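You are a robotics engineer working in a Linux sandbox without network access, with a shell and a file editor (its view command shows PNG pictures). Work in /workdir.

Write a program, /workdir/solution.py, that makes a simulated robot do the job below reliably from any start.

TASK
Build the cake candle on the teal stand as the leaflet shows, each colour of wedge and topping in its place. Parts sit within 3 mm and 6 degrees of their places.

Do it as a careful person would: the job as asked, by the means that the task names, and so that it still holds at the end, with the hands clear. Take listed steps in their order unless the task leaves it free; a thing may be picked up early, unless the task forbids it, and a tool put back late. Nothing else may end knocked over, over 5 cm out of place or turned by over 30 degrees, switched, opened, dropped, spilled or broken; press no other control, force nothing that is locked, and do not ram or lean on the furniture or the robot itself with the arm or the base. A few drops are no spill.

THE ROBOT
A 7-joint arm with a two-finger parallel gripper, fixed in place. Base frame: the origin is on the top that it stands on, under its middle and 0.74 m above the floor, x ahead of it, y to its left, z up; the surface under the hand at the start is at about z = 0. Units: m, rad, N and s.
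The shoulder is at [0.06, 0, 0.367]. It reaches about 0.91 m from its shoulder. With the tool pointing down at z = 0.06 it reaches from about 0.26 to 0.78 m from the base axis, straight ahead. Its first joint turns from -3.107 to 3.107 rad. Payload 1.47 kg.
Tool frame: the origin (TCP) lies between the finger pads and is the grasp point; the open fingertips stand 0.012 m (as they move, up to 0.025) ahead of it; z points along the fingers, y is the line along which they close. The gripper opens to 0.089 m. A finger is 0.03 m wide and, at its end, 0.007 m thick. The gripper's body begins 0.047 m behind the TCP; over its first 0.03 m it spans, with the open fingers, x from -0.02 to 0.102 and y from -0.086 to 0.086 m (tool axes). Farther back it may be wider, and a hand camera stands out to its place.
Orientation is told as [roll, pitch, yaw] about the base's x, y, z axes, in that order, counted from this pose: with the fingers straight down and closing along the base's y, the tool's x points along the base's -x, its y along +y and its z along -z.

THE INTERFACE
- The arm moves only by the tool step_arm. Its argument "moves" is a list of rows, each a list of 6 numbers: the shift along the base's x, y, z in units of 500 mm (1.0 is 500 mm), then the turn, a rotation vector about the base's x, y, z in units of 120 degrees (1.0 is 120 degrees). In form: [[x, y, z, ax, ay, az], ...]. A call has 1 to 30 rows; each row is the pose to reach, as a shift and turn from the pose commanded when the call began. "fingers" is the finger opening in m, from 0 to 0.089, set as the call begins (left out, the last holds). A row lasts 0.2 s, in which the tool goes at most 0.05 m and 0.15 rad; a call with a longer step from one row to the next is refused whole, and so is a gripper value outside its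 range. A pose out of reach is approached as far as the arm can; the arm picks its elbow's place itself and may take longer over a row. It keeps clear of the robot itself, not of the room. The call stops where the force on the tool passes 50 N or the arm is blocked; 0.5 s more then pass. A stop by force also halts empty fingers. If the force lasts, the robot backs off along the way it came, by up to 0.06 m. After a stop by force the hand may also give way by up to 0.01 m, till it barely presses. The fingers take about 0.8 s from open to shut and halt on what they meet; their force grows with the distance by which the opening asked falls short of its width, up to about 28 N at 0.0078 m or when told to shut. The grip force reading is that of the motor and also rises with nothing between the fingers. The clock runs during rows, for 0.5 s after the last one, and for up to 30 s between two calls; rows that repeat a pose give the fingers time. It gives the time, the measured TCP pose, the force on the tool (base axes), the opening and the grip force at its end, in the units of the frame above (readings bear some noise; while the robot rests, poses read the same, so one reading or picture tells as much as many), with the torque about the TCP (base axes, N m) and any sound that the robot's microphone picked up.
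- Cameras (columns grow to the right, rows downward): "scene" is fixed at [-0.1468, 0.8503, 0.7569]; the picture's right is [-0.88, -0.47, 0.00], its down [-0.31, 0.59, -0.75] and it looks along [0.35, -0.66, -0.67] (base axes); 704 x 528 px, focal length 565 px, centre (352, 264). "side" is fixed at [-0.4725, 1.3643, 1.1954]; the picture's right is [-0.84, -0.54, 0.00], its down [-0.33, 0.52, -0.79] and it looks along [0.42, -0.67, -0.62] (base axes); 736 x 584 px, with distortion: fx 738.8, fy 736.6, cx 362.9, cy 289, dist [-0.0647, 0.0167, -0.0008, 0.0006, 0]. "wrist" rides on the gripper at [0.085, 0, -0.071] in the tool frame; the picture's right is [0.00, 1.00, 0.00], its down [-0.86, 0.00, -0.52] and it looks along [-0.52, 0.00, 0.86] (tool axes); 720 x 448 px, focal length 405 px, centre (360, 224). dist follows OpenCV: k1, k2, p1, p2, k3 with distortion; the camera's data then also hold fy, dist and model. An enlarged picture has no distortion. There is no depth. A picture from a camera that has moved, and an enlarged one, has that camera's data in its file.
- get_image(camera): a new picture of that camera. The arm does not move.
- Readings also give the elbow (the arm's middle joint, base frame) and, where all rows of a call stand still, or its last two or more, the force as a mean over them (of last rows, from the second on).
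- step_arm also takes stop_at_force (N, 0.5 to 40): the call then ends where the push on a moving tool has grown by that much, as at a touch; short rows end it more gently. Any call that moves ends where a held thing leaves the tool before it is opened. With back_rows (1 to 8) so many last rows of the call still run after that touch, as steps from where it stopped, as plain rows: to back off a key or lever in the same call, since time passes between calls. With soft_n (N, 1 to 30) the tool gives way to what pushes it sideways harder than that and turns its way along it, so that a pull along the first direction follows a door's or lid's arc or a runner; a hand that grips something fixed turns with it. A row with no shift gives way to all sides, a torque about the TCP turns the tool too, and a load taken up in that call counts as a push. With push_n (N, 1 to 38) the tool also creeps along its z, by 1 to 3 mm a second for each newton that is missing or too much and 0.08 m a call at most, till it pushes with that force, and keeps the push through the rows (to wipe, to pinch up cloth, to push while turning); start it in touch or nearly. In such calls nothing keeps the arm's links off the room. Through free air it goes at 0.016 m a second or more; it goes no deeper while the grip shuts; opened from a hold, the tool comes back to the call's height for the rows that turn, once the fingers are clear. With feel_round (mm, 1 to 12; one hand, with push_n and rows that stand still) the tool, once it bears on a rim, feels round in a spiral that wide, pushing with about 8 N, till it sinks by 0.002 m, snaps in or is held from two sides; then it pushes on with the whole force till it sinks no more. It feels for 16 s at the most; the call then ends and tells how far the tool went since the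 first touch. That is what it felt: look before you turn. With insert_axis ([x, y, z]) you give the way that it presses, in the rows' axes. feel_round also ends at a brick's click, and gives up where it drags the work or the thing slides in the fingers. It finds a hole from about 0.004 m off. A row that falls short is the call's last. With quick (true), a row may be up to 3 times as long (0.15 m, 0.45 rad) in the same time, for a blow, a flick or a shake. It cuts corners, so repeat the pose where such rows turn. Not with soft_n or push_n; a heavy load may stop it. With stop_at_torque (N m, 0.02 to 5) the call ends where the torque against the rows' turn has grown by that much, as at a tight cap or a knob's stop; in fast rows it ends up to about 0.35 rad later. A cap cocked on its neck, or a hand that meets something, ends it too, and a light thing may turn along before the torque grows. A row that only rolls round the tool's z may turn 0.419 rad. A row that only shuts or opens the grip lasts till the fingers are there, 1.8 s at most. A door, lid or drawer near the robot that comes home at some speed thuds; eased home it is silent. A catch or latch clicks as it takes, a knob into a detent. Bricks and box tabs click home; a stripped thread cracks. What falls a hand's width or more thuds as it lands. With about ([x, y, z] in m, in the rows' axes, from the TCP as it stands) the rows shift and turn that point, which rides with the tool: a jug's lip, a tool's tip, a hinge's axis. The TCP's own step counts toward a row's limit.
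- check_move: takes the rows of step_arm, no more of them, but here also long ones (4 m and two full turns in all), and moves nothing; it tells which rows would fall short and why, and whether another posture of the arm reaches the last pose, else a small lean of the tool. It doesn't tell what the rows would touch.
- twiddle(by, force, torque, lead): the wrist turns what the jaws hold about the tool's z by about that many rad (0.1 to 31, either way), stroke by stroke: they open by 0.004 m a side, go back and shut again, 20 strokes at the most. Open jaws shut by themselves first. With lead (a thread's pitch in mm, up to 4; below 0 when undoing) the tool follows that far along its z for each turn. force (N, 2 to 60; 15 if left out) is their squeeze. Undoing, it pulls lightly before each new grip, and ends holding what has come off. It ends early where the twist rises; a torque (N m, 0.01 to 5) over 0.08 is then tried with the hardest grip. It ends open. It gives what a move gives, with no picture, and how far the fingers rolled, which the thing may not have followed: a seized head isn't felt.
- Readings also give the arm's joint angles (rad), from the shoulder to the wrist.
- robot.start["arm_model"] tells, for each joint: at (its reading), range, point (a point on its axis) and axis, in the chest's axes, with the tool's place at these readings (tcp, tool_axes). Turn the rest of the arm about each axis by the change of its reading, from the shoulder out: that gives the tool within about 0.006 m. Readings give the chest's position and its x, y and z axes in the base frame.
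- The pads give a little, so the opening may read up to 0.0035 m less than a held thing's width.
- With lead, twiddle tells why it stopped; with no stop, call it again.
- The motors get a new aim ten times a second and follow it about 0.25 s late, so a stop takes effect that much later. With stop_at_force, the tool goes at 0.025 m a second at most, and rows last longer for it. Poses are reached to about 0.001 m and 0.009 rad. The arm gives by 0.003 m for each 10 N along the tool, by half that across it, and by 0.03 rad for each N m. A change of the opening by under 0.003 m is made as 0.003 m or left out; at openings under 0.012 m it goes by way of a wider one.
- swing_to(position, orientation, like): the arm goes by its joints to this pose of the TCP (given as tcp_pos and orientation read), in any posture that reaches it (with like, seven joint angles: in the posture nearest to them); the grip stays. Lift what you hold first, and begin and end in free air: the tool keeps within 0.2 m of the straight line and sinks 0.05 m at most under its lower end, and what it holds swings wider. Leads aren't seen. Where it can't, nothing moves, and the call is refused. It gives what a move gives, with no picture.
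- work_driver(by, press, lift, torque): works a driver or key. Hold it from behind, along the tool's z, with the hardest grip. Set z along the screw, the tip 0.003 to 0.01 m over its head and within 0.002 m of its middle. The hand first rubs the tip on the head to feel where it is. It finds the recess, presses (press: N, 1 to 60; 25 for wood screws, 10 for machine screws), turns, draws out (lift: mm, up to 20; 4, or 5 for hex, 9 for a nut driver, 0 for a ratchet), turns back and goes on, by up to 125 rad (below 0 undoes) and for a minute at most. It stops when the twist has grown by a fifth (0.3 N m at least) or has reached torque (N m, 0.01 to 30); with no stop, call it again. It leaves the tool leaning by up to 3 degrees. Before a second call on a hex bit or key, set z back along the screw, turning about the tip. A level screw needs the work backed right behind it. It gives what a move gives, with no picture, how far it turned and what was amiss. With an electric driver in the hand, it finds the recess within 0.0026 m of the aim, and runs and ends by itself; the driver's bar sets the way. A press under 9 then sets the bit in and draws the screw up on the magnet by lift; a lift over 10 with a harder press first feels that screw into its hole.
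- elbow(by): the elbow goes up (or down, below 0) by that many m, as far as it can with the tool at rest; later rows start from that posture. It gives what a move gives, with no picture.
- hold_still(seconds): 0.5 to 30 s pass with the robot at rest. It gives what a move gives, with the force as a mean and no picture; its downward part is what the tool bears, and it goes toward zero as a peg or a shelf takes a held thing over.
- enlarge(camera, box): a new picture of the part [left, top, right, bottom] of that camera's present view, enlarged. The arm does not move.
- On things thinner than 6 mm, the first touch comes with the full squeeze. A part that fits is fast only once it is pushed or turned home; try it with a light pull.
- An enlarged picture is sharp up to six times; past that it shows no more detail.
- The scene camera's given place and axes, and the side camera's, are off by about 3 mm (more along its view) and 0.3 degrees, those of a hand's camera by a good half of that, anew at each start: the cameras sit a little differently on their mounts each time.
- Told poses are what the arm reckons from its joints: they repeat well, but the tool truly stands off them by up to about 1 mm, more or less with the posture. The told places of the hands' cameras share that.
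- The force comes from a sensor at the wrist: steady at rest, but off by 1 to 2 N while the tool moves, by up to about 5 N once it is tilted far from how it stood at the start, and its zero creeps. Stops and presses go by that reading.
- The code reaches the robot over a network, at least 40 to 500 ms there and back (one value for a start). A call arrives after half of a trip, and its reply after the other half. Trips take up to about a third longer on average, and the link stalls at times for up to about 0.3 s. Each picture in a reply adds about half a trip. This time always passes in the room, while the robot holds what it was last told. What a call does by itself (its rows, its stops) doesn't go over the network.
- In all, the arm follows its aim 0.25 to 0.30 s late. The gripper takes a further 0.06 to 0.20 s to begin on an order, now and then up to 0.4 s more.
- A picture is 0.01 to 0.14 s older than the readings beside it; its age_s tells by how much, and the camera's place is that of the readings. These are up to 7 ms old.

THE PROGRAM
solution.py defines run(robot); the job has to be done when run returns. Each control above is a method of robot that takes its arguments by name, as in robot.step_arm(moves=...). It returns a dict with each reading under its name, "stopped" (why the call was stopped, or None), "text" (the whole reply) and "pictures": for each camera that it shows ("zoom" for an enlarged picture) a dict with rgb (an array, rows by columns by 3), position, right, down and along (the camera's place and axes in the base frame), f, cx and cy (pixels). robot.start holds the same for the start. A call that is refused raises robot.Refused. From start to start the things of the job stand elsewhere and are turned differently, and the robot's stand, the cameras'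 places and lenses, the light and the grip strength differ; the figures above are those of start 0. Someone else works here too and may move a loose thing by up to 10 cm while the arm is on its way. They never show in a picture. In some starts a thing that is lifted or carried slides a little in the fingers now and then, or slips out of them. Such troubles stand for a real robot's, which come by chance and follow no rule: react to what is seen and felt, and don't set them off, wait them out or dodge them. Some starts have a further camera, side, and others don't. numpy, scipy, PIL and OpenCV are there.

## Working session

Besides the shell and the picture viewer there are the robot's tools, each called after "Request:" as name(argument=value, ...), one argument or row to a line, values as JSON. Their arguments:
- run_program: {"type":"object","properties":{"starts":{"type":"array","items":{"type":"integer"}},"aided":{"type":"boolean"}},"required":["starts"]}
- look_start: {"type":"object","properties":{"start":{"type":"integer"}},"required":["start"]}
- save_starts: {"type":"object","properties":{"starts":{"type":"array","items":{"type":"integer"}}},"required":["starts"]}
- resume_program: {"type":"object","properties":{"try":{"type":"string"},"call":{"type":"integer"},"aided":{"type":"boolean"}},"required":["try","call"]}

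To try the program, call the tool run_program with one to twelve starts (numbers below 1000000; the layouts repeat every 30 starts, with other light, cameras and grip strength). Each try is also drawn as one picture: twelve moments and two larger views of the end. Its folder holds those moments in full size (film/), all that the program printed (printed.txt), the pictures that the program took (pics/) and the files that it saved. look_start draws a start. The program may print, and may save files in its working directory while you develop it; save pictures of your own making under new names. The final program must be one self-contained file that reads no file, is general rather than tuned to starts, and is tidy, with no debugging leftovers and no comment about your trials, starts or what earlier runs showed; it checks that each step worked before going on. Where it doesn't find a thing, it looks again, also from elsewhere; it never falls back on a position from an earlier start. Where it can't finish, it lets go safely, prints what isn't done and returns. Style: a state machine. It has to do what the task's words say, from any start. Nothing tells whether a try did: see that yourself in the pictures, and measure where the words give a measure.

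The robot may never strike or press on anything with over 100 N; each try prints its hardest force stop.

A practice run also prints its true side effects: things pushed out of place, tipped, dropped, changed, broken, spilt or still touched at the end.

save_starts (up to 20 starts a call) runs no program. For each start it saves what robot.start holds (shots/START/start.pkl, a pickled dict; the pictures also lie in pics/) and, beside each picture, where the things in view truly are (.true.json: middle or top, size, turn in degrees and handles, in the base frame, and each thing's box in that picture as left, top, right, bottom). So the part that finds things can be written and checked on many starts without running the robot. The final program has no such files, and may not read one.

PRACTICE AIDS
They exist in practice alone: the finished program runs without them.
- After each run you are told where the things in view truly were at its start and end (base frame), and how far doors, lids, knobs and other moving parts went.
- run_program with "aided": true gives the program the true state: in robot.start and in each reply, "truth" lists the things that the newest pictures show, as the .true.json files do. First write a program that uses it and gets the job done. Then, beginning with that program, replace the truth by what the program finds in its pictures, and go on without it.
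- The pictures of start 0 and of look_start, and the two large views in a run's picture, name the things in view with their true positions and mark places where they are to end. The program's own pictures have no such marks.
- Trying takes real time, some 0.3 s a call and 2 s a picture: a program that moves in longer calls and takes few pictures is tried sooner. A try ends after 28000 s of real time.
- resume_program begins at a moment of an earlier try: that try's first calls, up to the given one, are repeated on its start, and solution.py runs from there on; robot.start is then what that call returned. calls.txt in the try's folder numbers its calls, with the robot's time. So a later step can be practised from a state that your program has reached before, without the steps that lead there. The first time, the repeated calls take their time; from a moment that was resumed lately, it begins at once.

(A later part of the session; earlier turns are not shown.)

```bash
cd /workdir && ls && wc -l src/* && cat build.sh && cat src/m1_shapes.py
```

```text
__pycache__
base0.py
bias.py
build.sh
cakefv.py
colstat.py
colstat2.py
data.py
dev.py
diffstat.py
ed.py
endstat.py
exp1.py
exp2.py
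exp3.py
findtest.py
fingercal.py
geo.py
handview.py
heldfit.py
heldfv.py
heldstat.py
heldview.py
lab.py
layouts.py
leaf.py
lib.py
logs.py
look1.py
lying.py
mkexp.py
mont.py
ov.py
pics
plan.py
plantest.py
plotlay.py
racktest.py
rd.py
replay.py
rim.py
runs
score.py
shots
solution.py
src
st.py
start0
stripes.py
t18.py
t18b.py
tmp
topeps.py
topeval.py
topeval2.py
topexp.py
toplab.py
tops.py
topview.py
tr.py
truth.py
v2.py
    52 src/dev_wrap.py
   420 src/m1_shapes.py
   163 src/m2_arm.py
   328 src/m3_view.py
   378 src/m4_find.py
   390 src/m5_plan.py
   398 src/m6_scene.py
   456 src/m7_job.py
  2585 total
#!/bin/bash
# build.sh: lib.py + dev solution.py ; build.sh final: clean solution.py
cd /workdir; cat src/m[0-9]*.py src/dev_wrap.py > lib.py
if [ "$1" = final ]; then cat src/m[0-9]*.py | grep -v '#D$' > solution.py; else cp lib.py solution.py; fi
python3 -m py_compile solution.py
"""Build the wax cake candle on its stand.

The program is a state machine (class Job).  It finds the parts with the wrist
camera by fitting their shapes to the pictures, plans each transfer against a
model of the hand, the arm and the table, and looks at every part again before
it is gripped, before it is set down and after it is let go.
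Lengths are metres, angles radians, poses 4 x 4 matrices in the base frame.
"""
import enum
import functools
import itertools
from dataclasses import dataclass, field

import cv2
import numpy as np
from scipy import ndimage
from scipy.linalg import block_diag
from scipy.spatial import ConvexHull, KDTree
from scipy.spatial.transform import Rotation

MM = 0.001
DEG = np.pi / 180
EX, EY, EZ = np.eye(3)


# ---------------------------------------------------------------- geometry

def turn(vector):
    """Rotation matrices from rotation vectors."""
    return Rotation.from_rotvec(vector).as_matrix()


def turn_vector(matrix):
    return Rotation.from_matrix(matrix).as_rotvec()


def pose(position=(0, 0, 0), rotation=None):
    result = np.eye(4)
    result[:3, 3] = position
    if rotation is not None:
        result[:3, :3] = rotation
    return result


def flat_pose(x, y, z, yaw):
    return pose((x, y, z), turn(yaw * EZ))


def shifted(poses, shift):
    result = np.array(poses)
    result[..., :3, 3] += shift
    return result


def twist(frame, centre, motion):
    """A frame after a shift and a turn about a centre, six numbers in all."""
    rotation = turn(motion[3:])
    return pose(centre + motion[:3] - rotation @ centre, rotation) @ frame


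def place(poses, points):
    """Points given in the frame of one or many poses, in the outer frame."""
    points = np.asarray(points, float)
    if points.ndim == 1:
        return poses[..., :3, :3] @ points + poses[..., :3, 3]
    return points @ np.swapaxes(poses[..., :3, :3], -1, -2) + poses[..., None, :3, 3]


def norm(vectors):
    return np.linalg.norm(vectors, axis=-1)


def unit(vectors):
    return vectors / np.maximum(norm(vectors), 1e-12)[..., None]


def heading(angle):
    return np.array([np.cos(angle), np.sin(angle), 0.0])


def bearing(vector):
    return np.arctan2(vector[..., 1], vector[..., 0])


def wrap(angle, period=2 * np.pi):
    return (angle + period / 2) % period - period / 2


def yaw_of(frame):
    return bearing(frame[..., :3, 0])


def tilt_of(frame):
    return np.arccos(np.clip(frame[..., 2, 2], -1, 1))


def angle_between(first, second):
    """How far two frames are turned from each other."""
    return norm(turn_vector(first[:3, :3].T @ second[:3, :3]))


def swivel(start, end):
    """The smallest rotation that takes one direction to another."""
    axis = np.cross(start, end)
    return turn(unit(axis) * np.arctan2(norm(axis), start @ end))


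def tipped(rotation, tilt):
    """A rotation after the shortest turn that brings its z to a tilt."""
    return turn((tilt - tilt_of(rotation)) * unit(np.cross(EZ, rotation[:, 2]))) @ rotation


def box(xs, ys, zs):
    """Corners of a box given in millimetres."""
    return np.array(list(itertools.product(xs, ys, zs)), float) * MM


def prism(outline, low, high):
    """Corners of an upright prism given in millimetres."""
    return np.array([(x, y, z) for z in (low, high) for x, y in outline]) * MM


def lathe(profile, sides=20, centre=(0, 0)):
    """Corners of a turned shape from (height, radius) pairs in millimetres."""
    return np.array([(centre[0] + r * np.cos(a), centre[1] + r * np.sin(a), z)
                     for z, r in profile for a in circle(sides)]) * MM


def bands(outline, heights):
    """Points on level lines round an upright prism given in millimetres, each with the
    direction of its line and that of its face."""
    rows = []
    for start, end in itertools.pairwise(np.array([*outline, outline[0]])):
        along, count = unit(np.r_[end - start, 0]), max(int(norm(end - start) / 3), 1)
        facing = np.cross(along, EZ) * np.sign(np.cross(along, EZ)[:2] @ start)
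        rows += [(np.r_[start + (end - start) * (k + 0.5) / count, z] * MM, along, facing)
                 for k in range(count) for z in heights]
    return np.array(rows)


def patches(outline, heights):
    """Small patches that tile an upright prism given in millimetres, cut at some heights:
    their middles, and their outward normals, as long as their shares of the area."""
    outline, rows = np.array(outline), []
    for start, end in zip(outline, np.roll(outline, -1, 0)):
        count = int(norm(end - start) / 7) + 1
        facing = np.cross(np.r_[end - start, 0], EZ) / count
        facing *= np.sign(facing[:2] @ start)
        rows += [(np.r_[start + (end - start) * (k + 0.5) / count, (low + high) / 2],
                  facing * (high - low))
                 for k in range(count) for low, high in itertools.pairwise(heights)]
    cells = square(36, 6)
    rows += [(cell + height * EZ, way * 36 * EZ) for height, way in ((0, -1), (heights[-1], 1))
             for cell in cells[outside(footprint(outline), cells) < 0]]
    middles, normals = np.swapaxes(rows, 0, 1)
    return middles * MM, normals / norm(normals).sum()


def chunks(count, size):
    return [slice(start, start + size) for start in range(0, count, size)]


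def grid(*axes):
    """All points whose coordinates come from the given lists."""
    return np.stack(np.meshgrid(*axes, indexing="ij"), -1).reshape(-1, len(axes))


def span(reach, step):
    count = round(reach / step)
    return np.arange(-count, count + 1) * step


def square(reach, step):
    return grid(span(reach, step), span(reach, step), [0])


def circle(count):
    return np.arange(count) * 2 * np.pi / count


def footprint(points):
    """The sides of the smallest convex patch of table under the points."""
    return ConvexHull(points[:, :2]).equations


def outside(sides, points):
    """How far points lie outside the sides of a footprint."""
    return (points[..., :2] @ sides[:, :2].T + sides[:, 2]).max(-1)


def skin(corners, step):
    """Points about a step apart on the surface of a convex piece."""
    points = []
    for a, b, c in corners[ConvexHull(corners).simplices]:
        count = int(max(norm(a - b), norm(b - c), norm(c - a)) / step * 1.5) + 2
        shares = grid(*[np.linspace(0, 1, count)] * 2)
        points.append(a + shares[shares.sum(1) < 1.001] @ [b - a, c - a])
    points = np.vstack([corners] + points)
    return points[np.unique(np.round(points / step), axis=0, return_index=True)[1]]


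# ---------------------------------------------------------------- the kit

@dataclass(eq=False)
class Kind:
    """A sort of thing.  Its frame has z up its axis and the origin at its foot."""
    name: str
    family: str
    colour: str
    solids: list        # convex pieces that make up its bulk
    painted: list       # convex pieces, or flat faces, that show its colour
    holes: tuple = ()   # flat circles that show dark
    lines: np.ndarray = None    # bands that show on its sides
    facets: tuple = None        # patches that tile a block
    rests: tuple = ()   # rotation vectors of the ways it can lie on a table
    turns: int = 1      # how many times a turn about its axis repeats it; 0 if round
    count: int = 1
    grain: float = 2 * MM
    deck: float = None  # the height at which other things can lie on it
    sockets: tuple = ()     # the mouths of its holes for pegs
    waist: tuple = None     # a topping's height and width where it is widest

    def corners(self):
        return np.vstack(self.solids)

    def middle(self):
        return (self.solids[0].min(0) + self.solids[0].max(0)) / 2

    def radius(self):
        return norm(self.corners - self.middle).max()

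    def walls(self):
        return [np.unique(ConvexHull(s).equations.round(6), axis=0) for s in self.solids]

    def cloud(self):
        return np.vstack([skin(solid, self.grain) for solid in self.solids])

    def tumbled(self, frame):
        """Whether it is a block whose top is no longer what shows best."""
        return self.facets is not None and tilt_of(frame) > 20 * DEG

    def coat(self, frame):
        """The pieces that show its colour in a frame."""
        return self.solids if self.tumbled(frame) else self.painted

    def fall(self, rotation):
        """How far it is from standing; a wedge on its flank has to be turned twice."""
        return tilt_of(rotation) + (self.family == "wedge") * abs(rotation[2, 1])

    def laid(self, rotation):
        """A rotation after the shortest turns that stand it up and lay it in each of its rests."""
        rests = [np.zeros(3), *self.rests]
        if self.family == "wedge":
            return [swivel(rotation @ turn(rest)[2], EZ) @ rotation for rest in rests]
        return [tipped(rotation, norm(rest)) for rest in rests]

    def settled(self, rotation):
        """The nearest rotation in which it rests on a level."""
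        return min(self.laid(rotation), key=lambda laid: angle_between(laid, rotation))

    def resting(self, spot, rotation, height=0.0):
        """The frame in which it is turned so and lies with its middle over a spot."""
        origin = np.r_[spot[:2], 0] - rotation @ self.middle
        origin[2] = height - (self.corners @ rotation[2]).min()
        return pose(origin, rotation)

    def nested(self, socket, rotation):
        """The frame in which a topping is turned so and has its peg, or else its belly, in a hole."""
        rise = -(self.solids[0] @ rotation[2]).min()
        if tilt_of(rotation) < 55 * DEG:
            along = -(rise + SOCKET_CHAMFER) / rotation[2, 2]
        else:
            along, rise = self.waist[0] * MM, rise - SOCKET_CHAMFER
        return pose(socket + np.r_[-along * rotation[:2, 2], rise], rotation)

    def twin(self, frame, like):
        """Of the frames in which it looks as it does in one, the nearest to another."""
        rest = frame[:3, :3].T @ like[:3, :3]
        spin = np.arctan2(rest[1, 0] - rest[0, 1], rest[0, 0] + rest[1, 1])
        if self.turns:
            spin -= wrap(spin, 2 * np.pi / self.turns)
        return frame @ flat_pose(0, 0, 0, spin)


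@dataclass(eq=False)
class Thing:
    kind: Kind
    frame: np.ndarray

    @property
    def middle(self):
        return place(self.frame, self.kind.middle)

    @property
    def upright(self):
        return tilt_of(self.frame) < 25 * DEG

    @property
    def level(self):
        return place(self.frame, self.kind.corners)[:, 2].min()

    @property
    def deck(self):
        """The level at which things can lie on it, if they can."""
        return self.frame[2, 3] + self.kind.deck if self.kind.deck and self.upright else None

    @property
    def sockets(self):
        return [place(self.frame, socket) for socket in self.kind.sockets] if self.upright else []

    def differs(self, other):
        """Whether another thing is tilted otherwise or lies at another height."""
        rolled = self.kind.family == "wedge" and self.frame[2, :3] @ other.frame[2, :3] < 0.9
        return (rolled or self.frame[:3, 2] @ other.frame[:3, 2] < 0.9
                or abs(self.middle[2] - other.middle[2]) > 5 * MM)

    def covers(self, points, margin):
        """Whether points lie over or under its bulk."""
        return outside(footprint(place(self.frame, self.kind.solids[0])), points) < margin

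    def holds(self, points):
        """Whether each point lies inside the thing."""
        local = place(np.linalg.inv(self.frame), points)
        return np.any([(local @ walls[:, :3].T + walls[:, 3]).max(-1) < 0
                       for walls in self.kind.walls], 0)


def screened(eye, things, points):
    """Whether any of the things stands between an eye and each point."""
    hidden = np.zeros(len(points), bool)
    for thing in things:
        inverse = np.linalg.inv(thing.frame)
        start, ends = place(inverse, eye), place(inverse, points)
        near = norm(np.cross(unit(ends - start), thing.kind.middle - start)) < thing.kind.radius
        for walls in thing.kind.walls if near.any() else ():
            outside = walls[:, :3] @ start + walls[:, 3] - 0.7 * MM
            rate = (ends[near] - start) @ walls[:, :3].T + 1e-12
            enter = np.where(rate < 0, -outside / rate, 0).max(1)
            leave = np.where(rate > 0, -outside / rate, 1).min(1)
            hidden[near] |= enter < np.minimum(leave, 1 - 2 * MM / norm(ends[near] - start))
    return hidden


WEDGE_RADIUS = 46.4 * MM
WEDGE_OUTLINE = [(-23.8, -9.5), (-23.8, 9.5), (-22.0, 11.3)] + [
    (71 * np.cos(a) - 46.8, 71 * np.sin(a)) for a in np.linspace(27.6, -27.6, 9) * DEG
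] + [(-22.0, -11.3)]
WEDGE_STRIPES = (10.8, 15.8, 25.8, 29.3)
WEDGE_HOLE = np.array([6.0, 0, 40]) * MM
WEDGE_RESTS = (-90 * DEG * heading(30 * DEG), 90 * DEG * heading(-30 * DEG),
               90 * DEG * EY, -90 * DEG * EY, 169.5 * DEG * EY)
SOCKET_CHAMFER = 1.6 * MM
PEG_LENGTH = 8.9 * MM
PEG = lathe([(0, 2.5), (1, 3.4), (9.5, 3.4)], 12)
STRAWBERRY = lathe([(8.9, 7.5), (11, 10), (15, 11.3), (19, 11.3), (24.2, 10.4), (28.7, 8.3),
                    (32.2, 5.8), (34.4, 3), (35, 1)])
BLUEBERRY = lathe([(8.8, 5), (9.8, 7), (12, 8.8), (15, 9.9), (17.8, 10.2), (20.6, 9.9),
                   (23.6, 8.6), (26.4, 6), (27.4, 3.5)])
SWIRL = lathe([(8.8, 9.2), (12.6, 11.6), (19.6, 10.5), (24.6, 7.5), (29, 3.9), (33, 1)], 16)
CANDLE_SEAT = 68.3 * MM
PETALS = [lathe([(0, 7.5), (11.8, 7.5), (13, 6.3)], 14, 10 * heading(a)[:2]) for a in circle(6)]


def tilts(*degrees):
    return tuple(d * DEG * EY for d in degrees)


def wedge_kind(colour):
    return Kind(colour + " wedge", "wedge", colour,
                [prism(WEDGE_OUTLINE, 0, 40), lathe([(40, 1.2), (47, 1.2)], 6, (-14.5, 0))],
                [prism(0.985 * np.array(WEDGE_OUTLINE), 39.6, 39.6)],
                [lathe([(38.4, 4.2)], 16, (6, 0))],
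                bands(WEDGE_OUTLINE, (0, *WEDGE_STRIPES)),
                patches(WEDGE_OUTLINE, sorted([0, 5.4, 20.8, 34.6, 40, *WEDGE_STRIPES])),
                WEDGE_RESTS, count=2, deck=WEDGE_HOLE[2], sockets=[WEDGE_HOLE])


def topping_kind(name, colour, body, waist, rests):
    return Kind(name, "topping", colour, [body, PEG], [body, PEG], rests=rests, turns=0, count=2,
                waist=waist)


KINDS = {kind.name: kind for kind in (
    wedge_kind("pink"), wedge_kind("brown"), wedge_kind("yellow"),
    Kind("candle", "candle", "white",
         [lathe([(0, 21), (68.3, 21)], 28), lathe([(68.3, 1.3), (90, 1.3)], 6)],
         [lathe([(68.3, 19.6)], 36)], (), bands([20.3 * heading(a)[:2] for a in circle(120)], (0,)),
         patches([21 * heading(a)[:2] for a in circle(20)], np.linspace(0, 68.3, 13)),
         tilts(90), turns=0, deck=CANDLE_SEAT),
    topping_kind("strawberry", "red", STRAWBERRY, (18, 22.9), tilts(122)),
    topping_kind("blueberry", "blue", BLUEBERRY, (17.8, 20), tilts(82, 127)),
    topping_kind("cream swirl", "white", SWIRL, (15.5, 23.4), tilts(53, 93, 128)),
    Kind("flower", "flower", "purple", [np.vstack(PETALS)],
         PETALS + [lathe([(0, 12), (13, 12)], 6)], [lathe([(11.4, 2.5)], 12)], turns=6),
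)}

STAND_FLOOR = 30 * MM
STAND = Kind("stand", "stand", "teal",
             [lathe([(25, 80), (36, 80)], 60), lathe([(0, 50), (25, 50)])],
             [lathe([(26, 77), (29, 80), (34, 80), (36, 78)], 72)], turns=0, grain=3 * MM,
             deck=STAND_FLOOR)
RACK_HOLES = np.array([(x, 0, 18) for x in range(-125, 126, 50)]) * MM
RACK_BAR = box((-150, 150), (-20, 20), (0, 18))
RACK = Kind("rack", "rack", "rack", [RACK_BAR], [RACK_BAR[1::2]],
            [lathe([(-1.6, 4.2)], 16) + hole for hole in RACK_HOLES], turns=2, grain=3 * MM,
            deck=RACK_HOLES[0, 2], sockets=RACK_HOLES)
LEAFLET_FACE = np.array([(x, y, z) for x in (-210, 210) for y, z in ((0, 0), (141, 265))]) * MM
LEAFLET = Kind("leaflet", "leaflet", "white",
               [np.vstack([LEAFLET_FACE, box((-210, 210), (193,), (0,))])], [LEAFLET_FACE],
               grain=5 * MM)
WALL_BEHIND_LEAFLET = 0.19
ROBOT = Kind("robot", "robot", "black",
             [box((-140, 140), (-130, 213), (70, 100)), lathe([(0, 90), (70, 90)], 20, (60, 0)),
              lathe([(100, 68), (440, 68)], 16, (60, 0)),
              lathe([(100, 35), (900, 35)], 10, (-100, 170))], [], grain=6 * MM, deck=0.1)
```

```bash
cd /workdir && cat src/m2_arm.py src/m3_view.py
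```

```text
# ---------------------------------------------------------------- the arm

TOOL_DOWN = np.diag([-1.0, 1.0, -1.0])
FULLY_OPEN = 0.089
CAMERA = pose((0.085, 0, -0.071), turn(-31.1 * DEG * EY) @ turn(90 * DEG * EZ))


def fingertip(opening):
    """How far the fingertips stand ahead of the TCP."""
    return np.sqrt(0.0547 ** 2 - ((opening - 0.017) / 2) ** 2) - 0.0292


def finger_kind(side):
    """One finger's rubber, plate and backing, from the middle of its tip's inner edge."""
    pieces = []
    for half, end, corner, faces in ((13.9, -1.6, 1.5, (0.1, 2.1)), (15.7, -0.6, 3, (2.1, 7.3)),
                                     (8.5, -9.3, 3.5, (5, 13.7))):
        arc = [(half - corner * (1 - np.cos(a)), end - corner * (1 - np.sin(a)))
               for a in np.linspace(0, 90 * DEG, 4)] + [(half, -40)]
        pieces.append(np.array([(way * x, side * y, z) for x, z in arc for way in (1, -1)
                                for y in faces]) * MM)
    return Kind("finger", "finger", "black", pieces, pieces)


FINGERS = {side: finger_kind(side) for side in (1, -1)}


def fingers_at(tool, opening):
    return [Thing(kind, tool @ pose((0, side * opening / 2, fingertip(opening))))
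            for side, kind in FINGERS.items()]


def links_at(tool, opening):
    """The knuckles and links behind the fingers, as the hand's camera sees them."""
    heel = np.array([0, opening / 2, fingertip(opening)])
    corners = np.vstack([heel + box((-11, 13), (5, 22), (-27, -48)),
                         box((-11, 13), (0, 12), (-40, -65)) + (42 * MM + 0.36 * opening) * EY])
    return [Thing(Kind("link", "finger", "black", [corners * (1, side, 1)], []), tool)
            for side in (1, -1)]


class Kinematics:
    """Forward and inverse kinematics for many postures at once."""

    def __init__(self, start):
        model = start["arm_model"]
        chest = pose(start["chest position"], np.array(start["chest axes"]).T)
        self.at = np.array(model["at"])
        self.limits = np.array(model["range"])
        self.points = place(chest, model["point"])
        self.axes = unit(np.array(model["axis"]) @ chest[:3, :3].T)
        self.tool = chest @ pose(model["tcp"], np.array(model["tool_axes"]).T)
        self.shoulder = self.points[1]

    def forward(self, joints):
        """Tool poses, and a point and the direction of each joint's axis."""
        count = len(joints)
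        link = np.tile(np.eye(4), (count, 1, 1))
        points, axes = np.empty((2, count, 7, 3))
        for j in range(7):
            points[:, j] = place(link, self.points[j])
            axes[:, j] = link[:, :3, :3] @ self.axes[j]
            spin = turn((joints[:, j, None] - self.at[j]) * self.axes[j])
            link[:, :3, :3] = link[:, :3, :3] @ spin
            link[:, :3, 3] = points[:, j] - link[:, :3, :3] @ self.points[j]
        return link @ self.tool, points, axes

    def solve(self, goals, seeds=None):
        """Elbow-up postures for tool poses, and which of them reach their pose."""
        if seeds is None:
            joints = np.tile([0, 0.6, 0, 1.9, 0, 0.7, 0], (len(goals), 1))
            joints[:, 0] = bearing(place(goals, (0, 0, -0.25)) - self.shoulder)
            rest = np.swapaxes(self.forward(joints)[0][:, :3, :3], 1, 2) @ goals[:, :3, :3]
            joints[:, 6] = np.arctan2(rest[:, 1, 0] - rest[:, 0, 1], rest[:, 0, 0] + rest[:, 1, 1])
        else:
            joints = np.array(seeds)
        low, high = self.limits[:6].T + [[0.1], [-0.1]]
        low[3] = 0.45
        upright = np.array([0, 0, 1, 0, 0.15, 0, 0])
        for pull in [3e-3] * 6 + [3e-4] * 6 + [1e-5] * 4:
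            tool, points, axes = self.forward(joints)
            error = np.hstack([goals[:, :3, 3] - tool[:, :3, 3], 0.3 * turn_vector(
                goals[:, :3, :3] @ np.swapaxes(tool[:, :3, :3], 1, 2))])
            slopes = np.concatenate([np.cross(axes, tool[:, None, :3, 3] - points), 0.3 * axes], 2)
            normal = slopes @ np.swapaxes(slopes, 1, 2) + np.diag(pull * (upright + 0.3))
            push = slopes @ error[..., None] - (pull * upright * joints)[..., None]
            step = np.linalg.solve(normal, push)[..., 0]
            joints += step / np.maximum(np.abs(step).max(1, keepdims=True) / 0.5, 1)
            joints[:, :6] = np.clip(joints[:, :6], low, high)
        if seeds is None:
            joints[:, 6] = wrap(joints[:, 6])
        good = (norm(error) < 1.5 * MM) & (np.abs(joints[:, 6]) < self.limits[6, 1] - 0.15)
        return joints, good & (joints[:, 5] > -1.2) & (joints[:, 5] < 2.4)


class Arm:
    """Moves the robot and keeps its latest readings."""

    def __init__(self, robot):
        self.robot = robot
        self.kinematics = Kinematics(robot.start)
        self._read(robot.start)
        self.aim = self.tool.copy()

    def _read(self, reply):
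        rotation = Rotation.from_euler("xyz", reply["orientation"]).as_matrix() @ TOOL_DOWN
        self.tool = pose(reply["tcp_pos"], rotation)
        self.joints = np.array(reply["joint angles"])
        self.opening = reply["opening"]
        self.stopped = reply["stopped"]
        self.bumped = "force" in (self.stopped or "") or "block" in (self.stopped or "")
        self.emptied = "left the tool" in (self.stopped or "")

    def _arrive(self, reply, goal):
        self._read(reply)
        arrived = not self.stopped and norm(self.tool[:3, 3] - goal[:3, 3]) < 4 * MM
        self.aim = goal.copy() if arrived else self.tool.copy()
        return arrived

    def swing(self, goal, joints):
        """Go by the joints to a pose; tells whether the tool got there."""
        angles = Rotation.from_matrix(goal[:3, :3] @ TOOL_DOWN).as_euler("xyz")
        try:
            reply = self.robot.swing_to(position=goal[:3, 3].tolist(),
                                        orientation=angles.tolist(), like=joints.tolist())
        except self.robot.Refused:
            steps = int(np.abs(joints - self.joints).sum() / 0.05) + 2
            tools = [*self.kinematics.forward(np.linspace(self.joints, joints, steps)[1:])[0], goal]
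            return all(self.follow(tools[chunk]) for chunk in chunks(len(tools), 20))
        return self._arrive(reply, goal)

    def follow(self, tools, **options):
        """Go through poses, one a row; tells whether the tool got to the last."""
        rows = [np.r_[(tool - self.aim)[:3, 3] / 0.5,
                      turn_vector(tool[:3, :3] @ self.aim[:3, :3].T) / (120 * DEG)].tolist()
                for tool in tools]
        try:
            return self._arrive(self.robot.step_arm(moves=rows, **options), tools[-1])
        except self.robot.Refused:
            return False

    def slide(self, goal, speed=0.1, rests=0, **options):
        """Go straight to a pose; tells whether the tool got there."""
        motion = np.r_[(goal - self.aim)[:3, 3], turn_vector(goal[:3, :3] @ self.aim[:3, :3].T)]
        count = int(np.clip(np.ceil(max(norm(motion[:3]) / (0.2 * speed), norm(motion[3:]) / 0.1)),
                            1, 30 - rests))
        return self.follow([twist(self.aim, self.aim[:3, 3], motion * min(k / count, 1))
                            for k in range(1, count + rests + 1)], **options)

    def lower(self, goal, way, touch, beyond=0.0):
        """Come slowly down a way to a pose, or a little beyond, till the tool meets something;
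        tells how far short of the pose it ended."""
        back = unit(way)
        halt = shifted(goal, 12 * MM * back)
        if self.slide(halt, 0.02, stop_at_force=touch):
            offset = halt @ np.linalg.inv(self.tool)
            self.slide(offset @ shifted(goal, -beyond * back), 0.006, stop_at_force=touch)
        return (self.tool - goal)[:3, 3] @ back

    def fingers(self, opening):
        return self.slide(self.aim, rests=2, fingers=float(np.clip(opening, 0, FULLY_OPEN)))


# ---------------------------------------------------------------- pictures

# Each colour is a line from lit to shaded in (log R/G, log G/B, log G), counted
# from the colour of the table in the same picture, with its spread about that line.
SHADES = {
    "wood": (0.030, [(-0.03, -0.06, 0.3), (0, 0, 0), (0.05, 0.12, -0.5), (0.08, 0.17, -1.2),
                     (0, 0, -1.2), (0, 0, 0)]),
    "rack": (0.025, [(0.06, 0.02, 0.15), (0.15, 0.19, -0.55), (0.2, 0.24, -1.1)]),
    "white": (0.035, [(-0.14, -0.3, 0.5), (-0.09, -0.19, 0.2), (-0.04, -0.11, -0.4),
                      (-0.11, -0.25, -0.6), (-0.11, -0.25, 0.1)]),
    "black": (0.055, [(-0.15, -0.33, -0.8), (-0.08, -0.2, -1.6), (0, -0.15, -3)]),
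    "brown": (0.040, [(-0.02, -0.28, -0.3), (0.2, -0.12, -1.15), (0.27, -0.02, -1.7)]),
    "pink": (0.060, [(0.2, -0.42, 0.2), (0.42, -0.5, -0.3), (0.45, -0.3, -0.9)]),
    "yellow": (0.045, [(-0.03, 0.22, 0.35), (0.03, 0.66, 0.1), (0.09, 0.75, -0.6)]),
    "red": (0.120, [(0.75, -0.15, -0.8), (1.25, -0.3, -1.5), (1.0, 0, -2.3)]),
    "blue": (0.070, [(-0.12, -0.62, -0.5), (-0.28, -0.88, -0.9), (-0.15, -0.65, -1.8)]),
    "purple": (0.050, [(0.02, -0.6, 0.1), (0.12, -0.73, -0.3), (0.16, -0.62, -1.1)]),
    "teal": (0.045, [(-0.25, -0.28, 0.5), (-0.32, -0.26, 0.1), (-0.34, -0.2, -1.0)]),
}
COLOURS = list(SHADES) + ["other"]
# What the sponge of a wedge may be taken for, and whether the glaze is the richer in colour.
SPONGE = {"pink": ("brown",), "brown": ("red", "rack")}
RICHER_GLAZE = {"pink": 1, "yellow": 1, "brown": -1}
SHADE_LOW = np.array([-0.8, -1.3, -3.0])
SHADE_STEP = np.array([0.0125, 0.0125, 0.1])
SHADE_CELLS = np.array([192, 192, 40])


@functools.cache
def colour_table():
    """The number of the nearest colour for each cell of the colour space."""
    scale = np.array([1, 0.75, 0.2], np.float32)
    cells = (np.indices(SHADE_CELLS).reshape(3, -1).T + 0.5) * SHADE_STEP + SHADE_LOW
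    cells = cells.astype(np.float32) * scale
    least = np.full(len(cells), 5.0, np.float32)
    table = np.full(len(cells), COLOURS.index("other"), np.uint8)
    for number, (spread, line) in enumerate(SHADES.values()):
        for start, end in itertools.pairwise(np.array(line, np.float32) * scale):
            share = np.clip((cells - start) @ (end - start) / norm(end - start) ** 2, 0, 1)
            distance = norm(cells - start - share[:, None] * (end - start)) / spread
            table[distance < least] = number
            least = np.minimum(least, distance)
    return table.reshape(SHADE_CELLS)


def label_colours(rgb):
    """The number of the colour of each pixel."""
    smooth = cv2.GaussianBlur(rgb.astype(np.float32), (0, 0), 0.8)
    red, green, blue = np.moveaxis(np.log(smooth + 4), 2, 0)
    shades = np.dstack([red - green, green - blue, green])
    some = shades[::4, ::4].reshape(-1, 3)
    wooden = np.all((some > (0.03, 0.2, 4.0)) & (some < (0.3, 0.58, 5.5)), 1)
    shades -= np.median(some[wooden], 0) if wooden.sum() > 200 else (0.15, 0.32, 5.0)
    clipped = smooth[..., 0] > 247
    shades[clipped, 0] = np.maximum(shades[clipped, 0], np.minimum(shades[clipped, 1] / 2, 0))
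    cell = np.clip(((shades - SHADE_LOW) / SHADE_STEP).astype(int), 0, SHADE_CELLS - 1)
    return colour_table()[cell[..., 0], cell[..., 1], cell[..., 2]]


class View:
    """A picture of the wrist camera, with the colour of each pixel."""

    def __init__(self, picture, mount, tool, opening):
        self.tool, self.fingers = tool, fingers_at(tool, opening)
        axes = np.array([picture[name] for name in ("right", "down", "along")]).T
        self.told = pose(picture["position"], turn(turn_vector(axes)))
        self.camera = self.told @ mount
        self.focal = picture["f"]
        self.centre = np.array([picture["cx"], picture["cy"]]) - 0.5
        self.rgb = np.ascontiguousarray(picture["rgb"])
        self.size = np.array(self.rgb.shape[1::-1])
        self.labels = label_colours(self.rgb)
        self.shielded = self.paint(self.fingers, 3) | self.paint(links_at(tool, opening), 6)

    @property
    def eye(self):
        return self.camera[:3, 3]

    def mask(self, *colours):
        return np.isin(self.labels, [COLOURS.index(c) for c in colours]).astype(np.uint8)

    def depth(self, points):
        return np.maximum((points - self.eye) @ self.camera[:3, 2], 5 * MM)

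    def project(self, points):
        across = (points - self.eye) @ self.camera[:3, :2]
        return self.centre + self.focal * across / self.depth(points)[..., None]

    def rays(self, pixels):
        return (pixels - self.centre) / self.focal @ self.camera[:3, :2].T + self.camera[:3, 2]

    def on_level(self, pixels, height):
        """Where the rays through pixels meet a level."""
        rays = self.rays(pixels)
        return self.eye + rays * (height - self.eye[2]) / np.minimum(rays[..., 2:], -0.05)

    def pick(self, image, pixels):
        cell = np.clip(np.rint(pixels), 0, self.size - 1).astype(int)
        return image[cell[..., 1], cell[..., 0]]

    def frames(self, pixels, border=3):
        return np.all((pixels > border) & (pixels < self.size - 1 - border), -1)

    def shows(self, pixels):
        """Whether pixels are in the picture and not on the hand."""
        return self.frames(pixels) & (self.pick(self.shielded, pixels) == 0)

    def hides(self, things, points):
        return screened(self.eye, things, points)

    def polygon(self, corners):
        """The corners that bound a convex piece in the picture, in order, and their pixels."""
        pixels = self.project(corners)
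        order = cv2.convexHull(pixels.astype(np.float32), returnPoints=False)[:, 0]
        return corners[order], pixels[order]

    def outline(self, frame, pieces, count):
        """Points along the joint outline of convex pieces, their pixels and outward normals."""
        polygons = [self.polygon(place(frame, piece)) for piece in pieces]
        sides = [np.roll(pixels, -1, 0) - pixels for _, pixels in polygons]
        normals = [unit(side[:, ::-1] * (1, -1)) for side in sides]
        step = max(sum(norm(side).sum() for side in sides) / count, 1.0)
        found = []
        for k, (corners, _) in enumerate(polygons):
            ends = np.r_[0, np.cumsum(norm(sides[k]))]
            along = np.interp(np.arange(step / 2, ends[-1], step), ends, np.arange(len(ends)))
            side = along.astype(int)
            points = corners[side] + (along - side)[:, None] * (
                np.roll(corners, -1, 0) - corners)[side]
            pixels = self.project(points)
            free = np.ones(len(points), bool)
            for other, (_, bounds) in enumerate(polygons):
                if other != k:
                    free &= (pixels @ normals[other].T
                             - np.sum(bounds * normals[other], 1)).max(1) > 0.7
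            found.append((points[free], pixels[free], normals[k][side][free]))
        return [np.concatenate(column) for column in zip(*found)]

    def paint(self, things, margin):
        """A mask of the pixels that the things cover."""
        image = np.zeros(self.labels.shape, np.uint8)
        for thing in things:
            for solid in thing.kind.solids:
                pixels = self.polygon(place(thing.frame, solid))[1]
                cv2.fillConvexPoly(image, np.clip(pixels, -3e4, 3e4).round().astype(np.int32), 1)
        return cv2.dilate(image, np.ones((2 * margin + 1,) * 2))


# ---------------------------------------------------------------- fitting shapes to pictures

ARM_ERROR = 0.7 * MM        # how far two views may disagree
SHAPE_ERROR = 0.3 * MM      # how far an outline may lie from its model's
# How many degrees a part may pitch, roll and spin between the pads.
LOOSENESS = {"wedge": (3.5, 0.3, 0.5), "candle": (2.5, 0.3, 0.5), "topping": (1, 2, 2),
             "flower": (2, 0.3, 8)}


def match(kind, frame, views, others=(), shifts=np.zeros((1, 3)), slack=1.5 * MM):
    """For each shift of a frame and each view: the share of the outline that is in sight,
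    and how much more of the kind's colour lies just inside it than just outside."""
    middle = place(frame, kind.middle)
    sights, scores = np.zeros((2, len(shifts), len(views)))
    sponge = ("white", *SPONGE.get(kind.colour, ())) if kind.tumbled(frame) else ()
    numbers = [COLOURS.index(colour) for colour in (kind.colour, *sponge)]
    for k, view in enumerate(views):
        gap = max(slack * view.focal / view.depth(middle), 1.5)
        moves = (view.project(middle + shifts) - view.project(middle))[:, None]
        shares = []
        for pieces, side in ((kind.coat(frame), -1), (kind.solids, 1)):
            points, pixels, normals = view.outline(frame, pieces, 60)
            samples = pixels + side * gap * normals + moves
            seen = view.shows(samples) & ~view.hides(others, points)
            if side > 0:
                alike = [other for other in others if other.kind.colour == kind.colour]
                seen &= ~view.hides(alike, view.on_level(pixels + gap * normals, 0))
            coloured = np.isin(view.pick(view.labels, samples), numbers[:1] if side > 0 else numbers)
            shares.append((coloured & seen).sum(1) / (seen.sum(1) + 1))
            if side < 0:
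                sights[:, k] = seen.sum(1) / max(len(points), 1)
        scores[:, k] = shares[0] - shares[1]
    return sights, scores


def agreement(sights, scores):
    """One score for all views, which is lower where little was in sight."""
    return np.sum(sights * scores, -1) / np.maximum(sights.sum(-1) + 0.05, 0.7)


def best_match(kind, frames, views, others, shifts, **options):
    """The shifted frame that agrees best with the views, and its score."""
    scores = np.array([agreement(*match(kind, frame, views, others, shifts, **options))
                       for frame in frames])
    best = np.argmax(scores.max(1))
    plateau = scores[best] > scores[best].max() - 0.02
    return shifted(frames[best], shifts[plateau].mean(0)), scores[best].max()


def features(thing, view):
    """Where a thing should show edges: points, their pixels, the edges' normals in the
    picture, and which of them are on its outline."""
    kind, rotation = thing.kind, thing.frame[:3, :3]
    found = [view.outline(thing.frame, kind.coat(thing.frame), 160)]
    if (view.eye - thing.middle) @ rotation[:, 2] > 0:
        found += [view.outline(thing.frame, [hole], 20) for hole in kind.holes]
    if kind.lines is not None and view.depth(thing.middle) < 0.2 + 0.2 * kind.tumbled(thing.frame):
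        points = place(thing.frame, kind.lines[:, 0])
        facing = np.sum(unit(view.eye - points) * (kind.lines[:, 2] @ rotation.T), 1) > 0.25
        pixels = view.project(points)
        along = unit(view.project(points + MM * kind.lines[:, 1] @ rotation.T) - pixels)
        found.append((points[facing], pixels[facing], along[facing, ::-1] * (1, -1)))
    points, pixels, normals = (np.concatenate(column) for column in zip(*found))
    return points, pixels, normals, np.arange(len(points)) < len(found[0][0])


def edges(thing, view, others, reach):
    """Colour edges near a thing's features: the points, how many pixels each moves across
    its edge for a shift in space and for a swelling, how far off the edge is and how clear."""
    points, pixels, normals, outer = features(thing, view)
    seen = view.frames(pixels, 6) if thing in view.fingers else view.shows(pixels)
    seen &= ~view.hides(others, points)
    if seen.sum() < 8:
        return np.zeros((0, 3)), np.zeros((0, 3)), np.zeros(0), np.zeros(0), np.zeros(0)
    points, pixels, normals, outer = points[seen], pixels[seen], normals[seen], outer[seen]
    offsets = span(reach + 1.5, 0.5)
    samples = pixels[:, None] + offsets[:, None] * normals[:, None]
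    beside = normals[:, None, ::-1] * (1, -1)
    profile = sum(cv2.remap(view.rgb, (samples + k * beside).astype(np.float32), None,
                            cv2.INTER_LINEAR).astype(float) for k in (-1, 0, 1)) / 3
    change = profile[:, 4:] - profile[:, :-4]
    contrast = norm(change - 0.6 * change.mean(2, keepdims=True))
    offsets = offsets[2:-2]
    peaks = (contrast[:, 1:-1] >= contrast[:, :-2]) & (contrast[:, 1:-1] > contrast[:, 2:])
    merit = peaks * np.sqrt(contrast[:, 1:-1]) * np.exp(-0.5 * (offsets[1:-1] / reach) ** 2)
    rows, peak = np.arange(len(points)), merit.argmax(1) + 1
    before, top, after = (contrast[rows, peak + k] for k in (-1, 0, 1))
    offset = offsets[peak] + 0.25 * np.clip(
        (after - before) / np.maximum(2 * top - before - after, 1e-6), -1, 1)
    clear = np.clip((top - 4) / 12, 0, 1) * (merit.max(1) > 0)
    outward = np.sum(normals * (pixels - view.centre), 1, keepdims=True)
    slopes = np.hstack([view.focal * normals, -outward]) @ view.camera[:3, :3].T
    depth = view.depth(points)
    return points, slopes / depth[:, None], outer * view.focal / depth, offset, clear


def robust_step(slopes, offsets, weights, so_far):
    """Least squares that heeds outliers little, for unknowns of unit spread."""
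    step, trust = np.zeros(len(so_far)), weights
    for spread in (1.5, 1.0, 0.7, 0.7):
        trust = weights / (1 + ((offsets - slopes @ step) / spread) ** 2)
        weighted = slopes.T * trust
        step = np.linalg.solve(weighted @ slopes + np.eye(len(step)), weighted @ offsets - so_far)
    return step, trust


def freedom(shifts=(), turns=()):
    """The motions a fit may make, each as long as it is likely."""
    return np.array([np.r_[s, 0, 0, 0] for s in shifts] + [np.r_[0, 0, 0, t] for t in turns]).T


def refine(things, views, others, motions):
    """Moves things as one body onto the edges in the views, above all the first; tells what
    share of their features found an edge."""
    starts, centre = [thing.frame for thing in things], things[0].middle
    amounts = np.zeros(motions.shape[1])
    for reach in (4, 3, 2.5, 2.5):
        found, errors = [], []
        for view, thing in itertools.product(views, things):
            points, slopes, swells, offsets, clear = edges(
                thing, view, [t for t in (*others, *things) if t is not thing], reach)
            found.append((np.hstack([slopes, np.cross(points - things[0].middle, slopes)]),
                          offsets, clear))
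            errors.append(np.c_[ARM_ERROR * (view is not views[0]) * slopes, SHAPE_ERROR * swells])
        slopes, offsets, clear = (np.concatenate(column) for column in zip(*found))
        step, trust = robust_step(np.hstack([slopes @ motions, block_diag(*errors)]), offsets,
                                  0.3 * clear, np.r_[amounts, np.zeros(4 * len(errors))])
        amounts += step[:len(amounts)]
        for thing, start in zip(things, starts):
            thing.frame = twist(start, centre, motions @ amounts)
    return trust.sum() / 0.3 / max(len(trust), 30)


def refine_best(things, views, others, motions, starts):
    """Like refine, but begun after each of several motions; keeps the fit that comes out best."""
    fits = []
    for start in starts:
        copies = [Thing(t.kind, twist(t.frame, things[0].middle, start)) for t in things]
        quality = refine(copies, views, others, motions)
        fits.append((quality - 15 * norm(start[:3]) - 0.04 * start[3:].any(), quality, copies))
    _, quality, copies = max(fits, key=lambda fit: fit[0])
    for thing, copy in zip(things, copies):
        thing.frame = copy.frame
    return quality


def fit_held(part, view):
    """Finds how a part has slid and turned between the pads; tells how well it then fits."""
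    closing = view.tool[:3, 1]
    level = unit(np.cross(closing, EZ))
    up = np.cross(level, closing)
    pitch, roll, spin = LOOSENESS[part.kind.family]
    motions = freedom((0.9 * MM * level, 1.2 * MM * up, 0.3 * MM * closing),
                      (pitch * DEG * closing, roll * DEG * level, spin * DEG * up))
    turns = [np.zeros(3)] + [way * 2 * spread * DEG * axis for way in (1, -1)
                             for spread, axis in ((pitch, closing), (spin, up)) if spread > 2]
    starts = [np.r_[(aside * level - sink * up) * MM, twirl] for aside, sink, twirl
              in itertools.product((0, 1.8, -1.8), (0, 2.5, -2.5, 5, 7.5), turns)]
    return refine_best([part], [view], view.fingers, motions, starts)


def calibrate(views):
    """How the camera truly sits on the hand, from the outline of the fingers in the views."""
    spreads = np.array([1.5] * 3 + [2] * 3) * MM
    amounts = np.zeros(6)
    for reach in (10, 6, 4, 3, 2):
        blocks = []
        for view, finger in ((view, finger) for view in views for finger in view.fingers):
            points, slopes, _, offsets, clear = edges(finger, view, (), reach)
            clear *= place(np.linalg.inv(finger.frame), points)[:, 2] > -0.03
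            moved = np.hstack([slopes @ view.told[:3, :3],
                               np.cross(points - view.eye, slopes) @ view.told[:3, :3]])
            blocks.append((-moved * spreads, offsets, 0.1 * clear))
        amounts += robust_step(*(np.concatenate(column) for column in zip(*blocks)), amounts)[0]
        mount = twist(np.eye(4), np.zeros(3), amounts * spreads)
        for view in views:
            view.camera = view.told @ mount
    return mount
```

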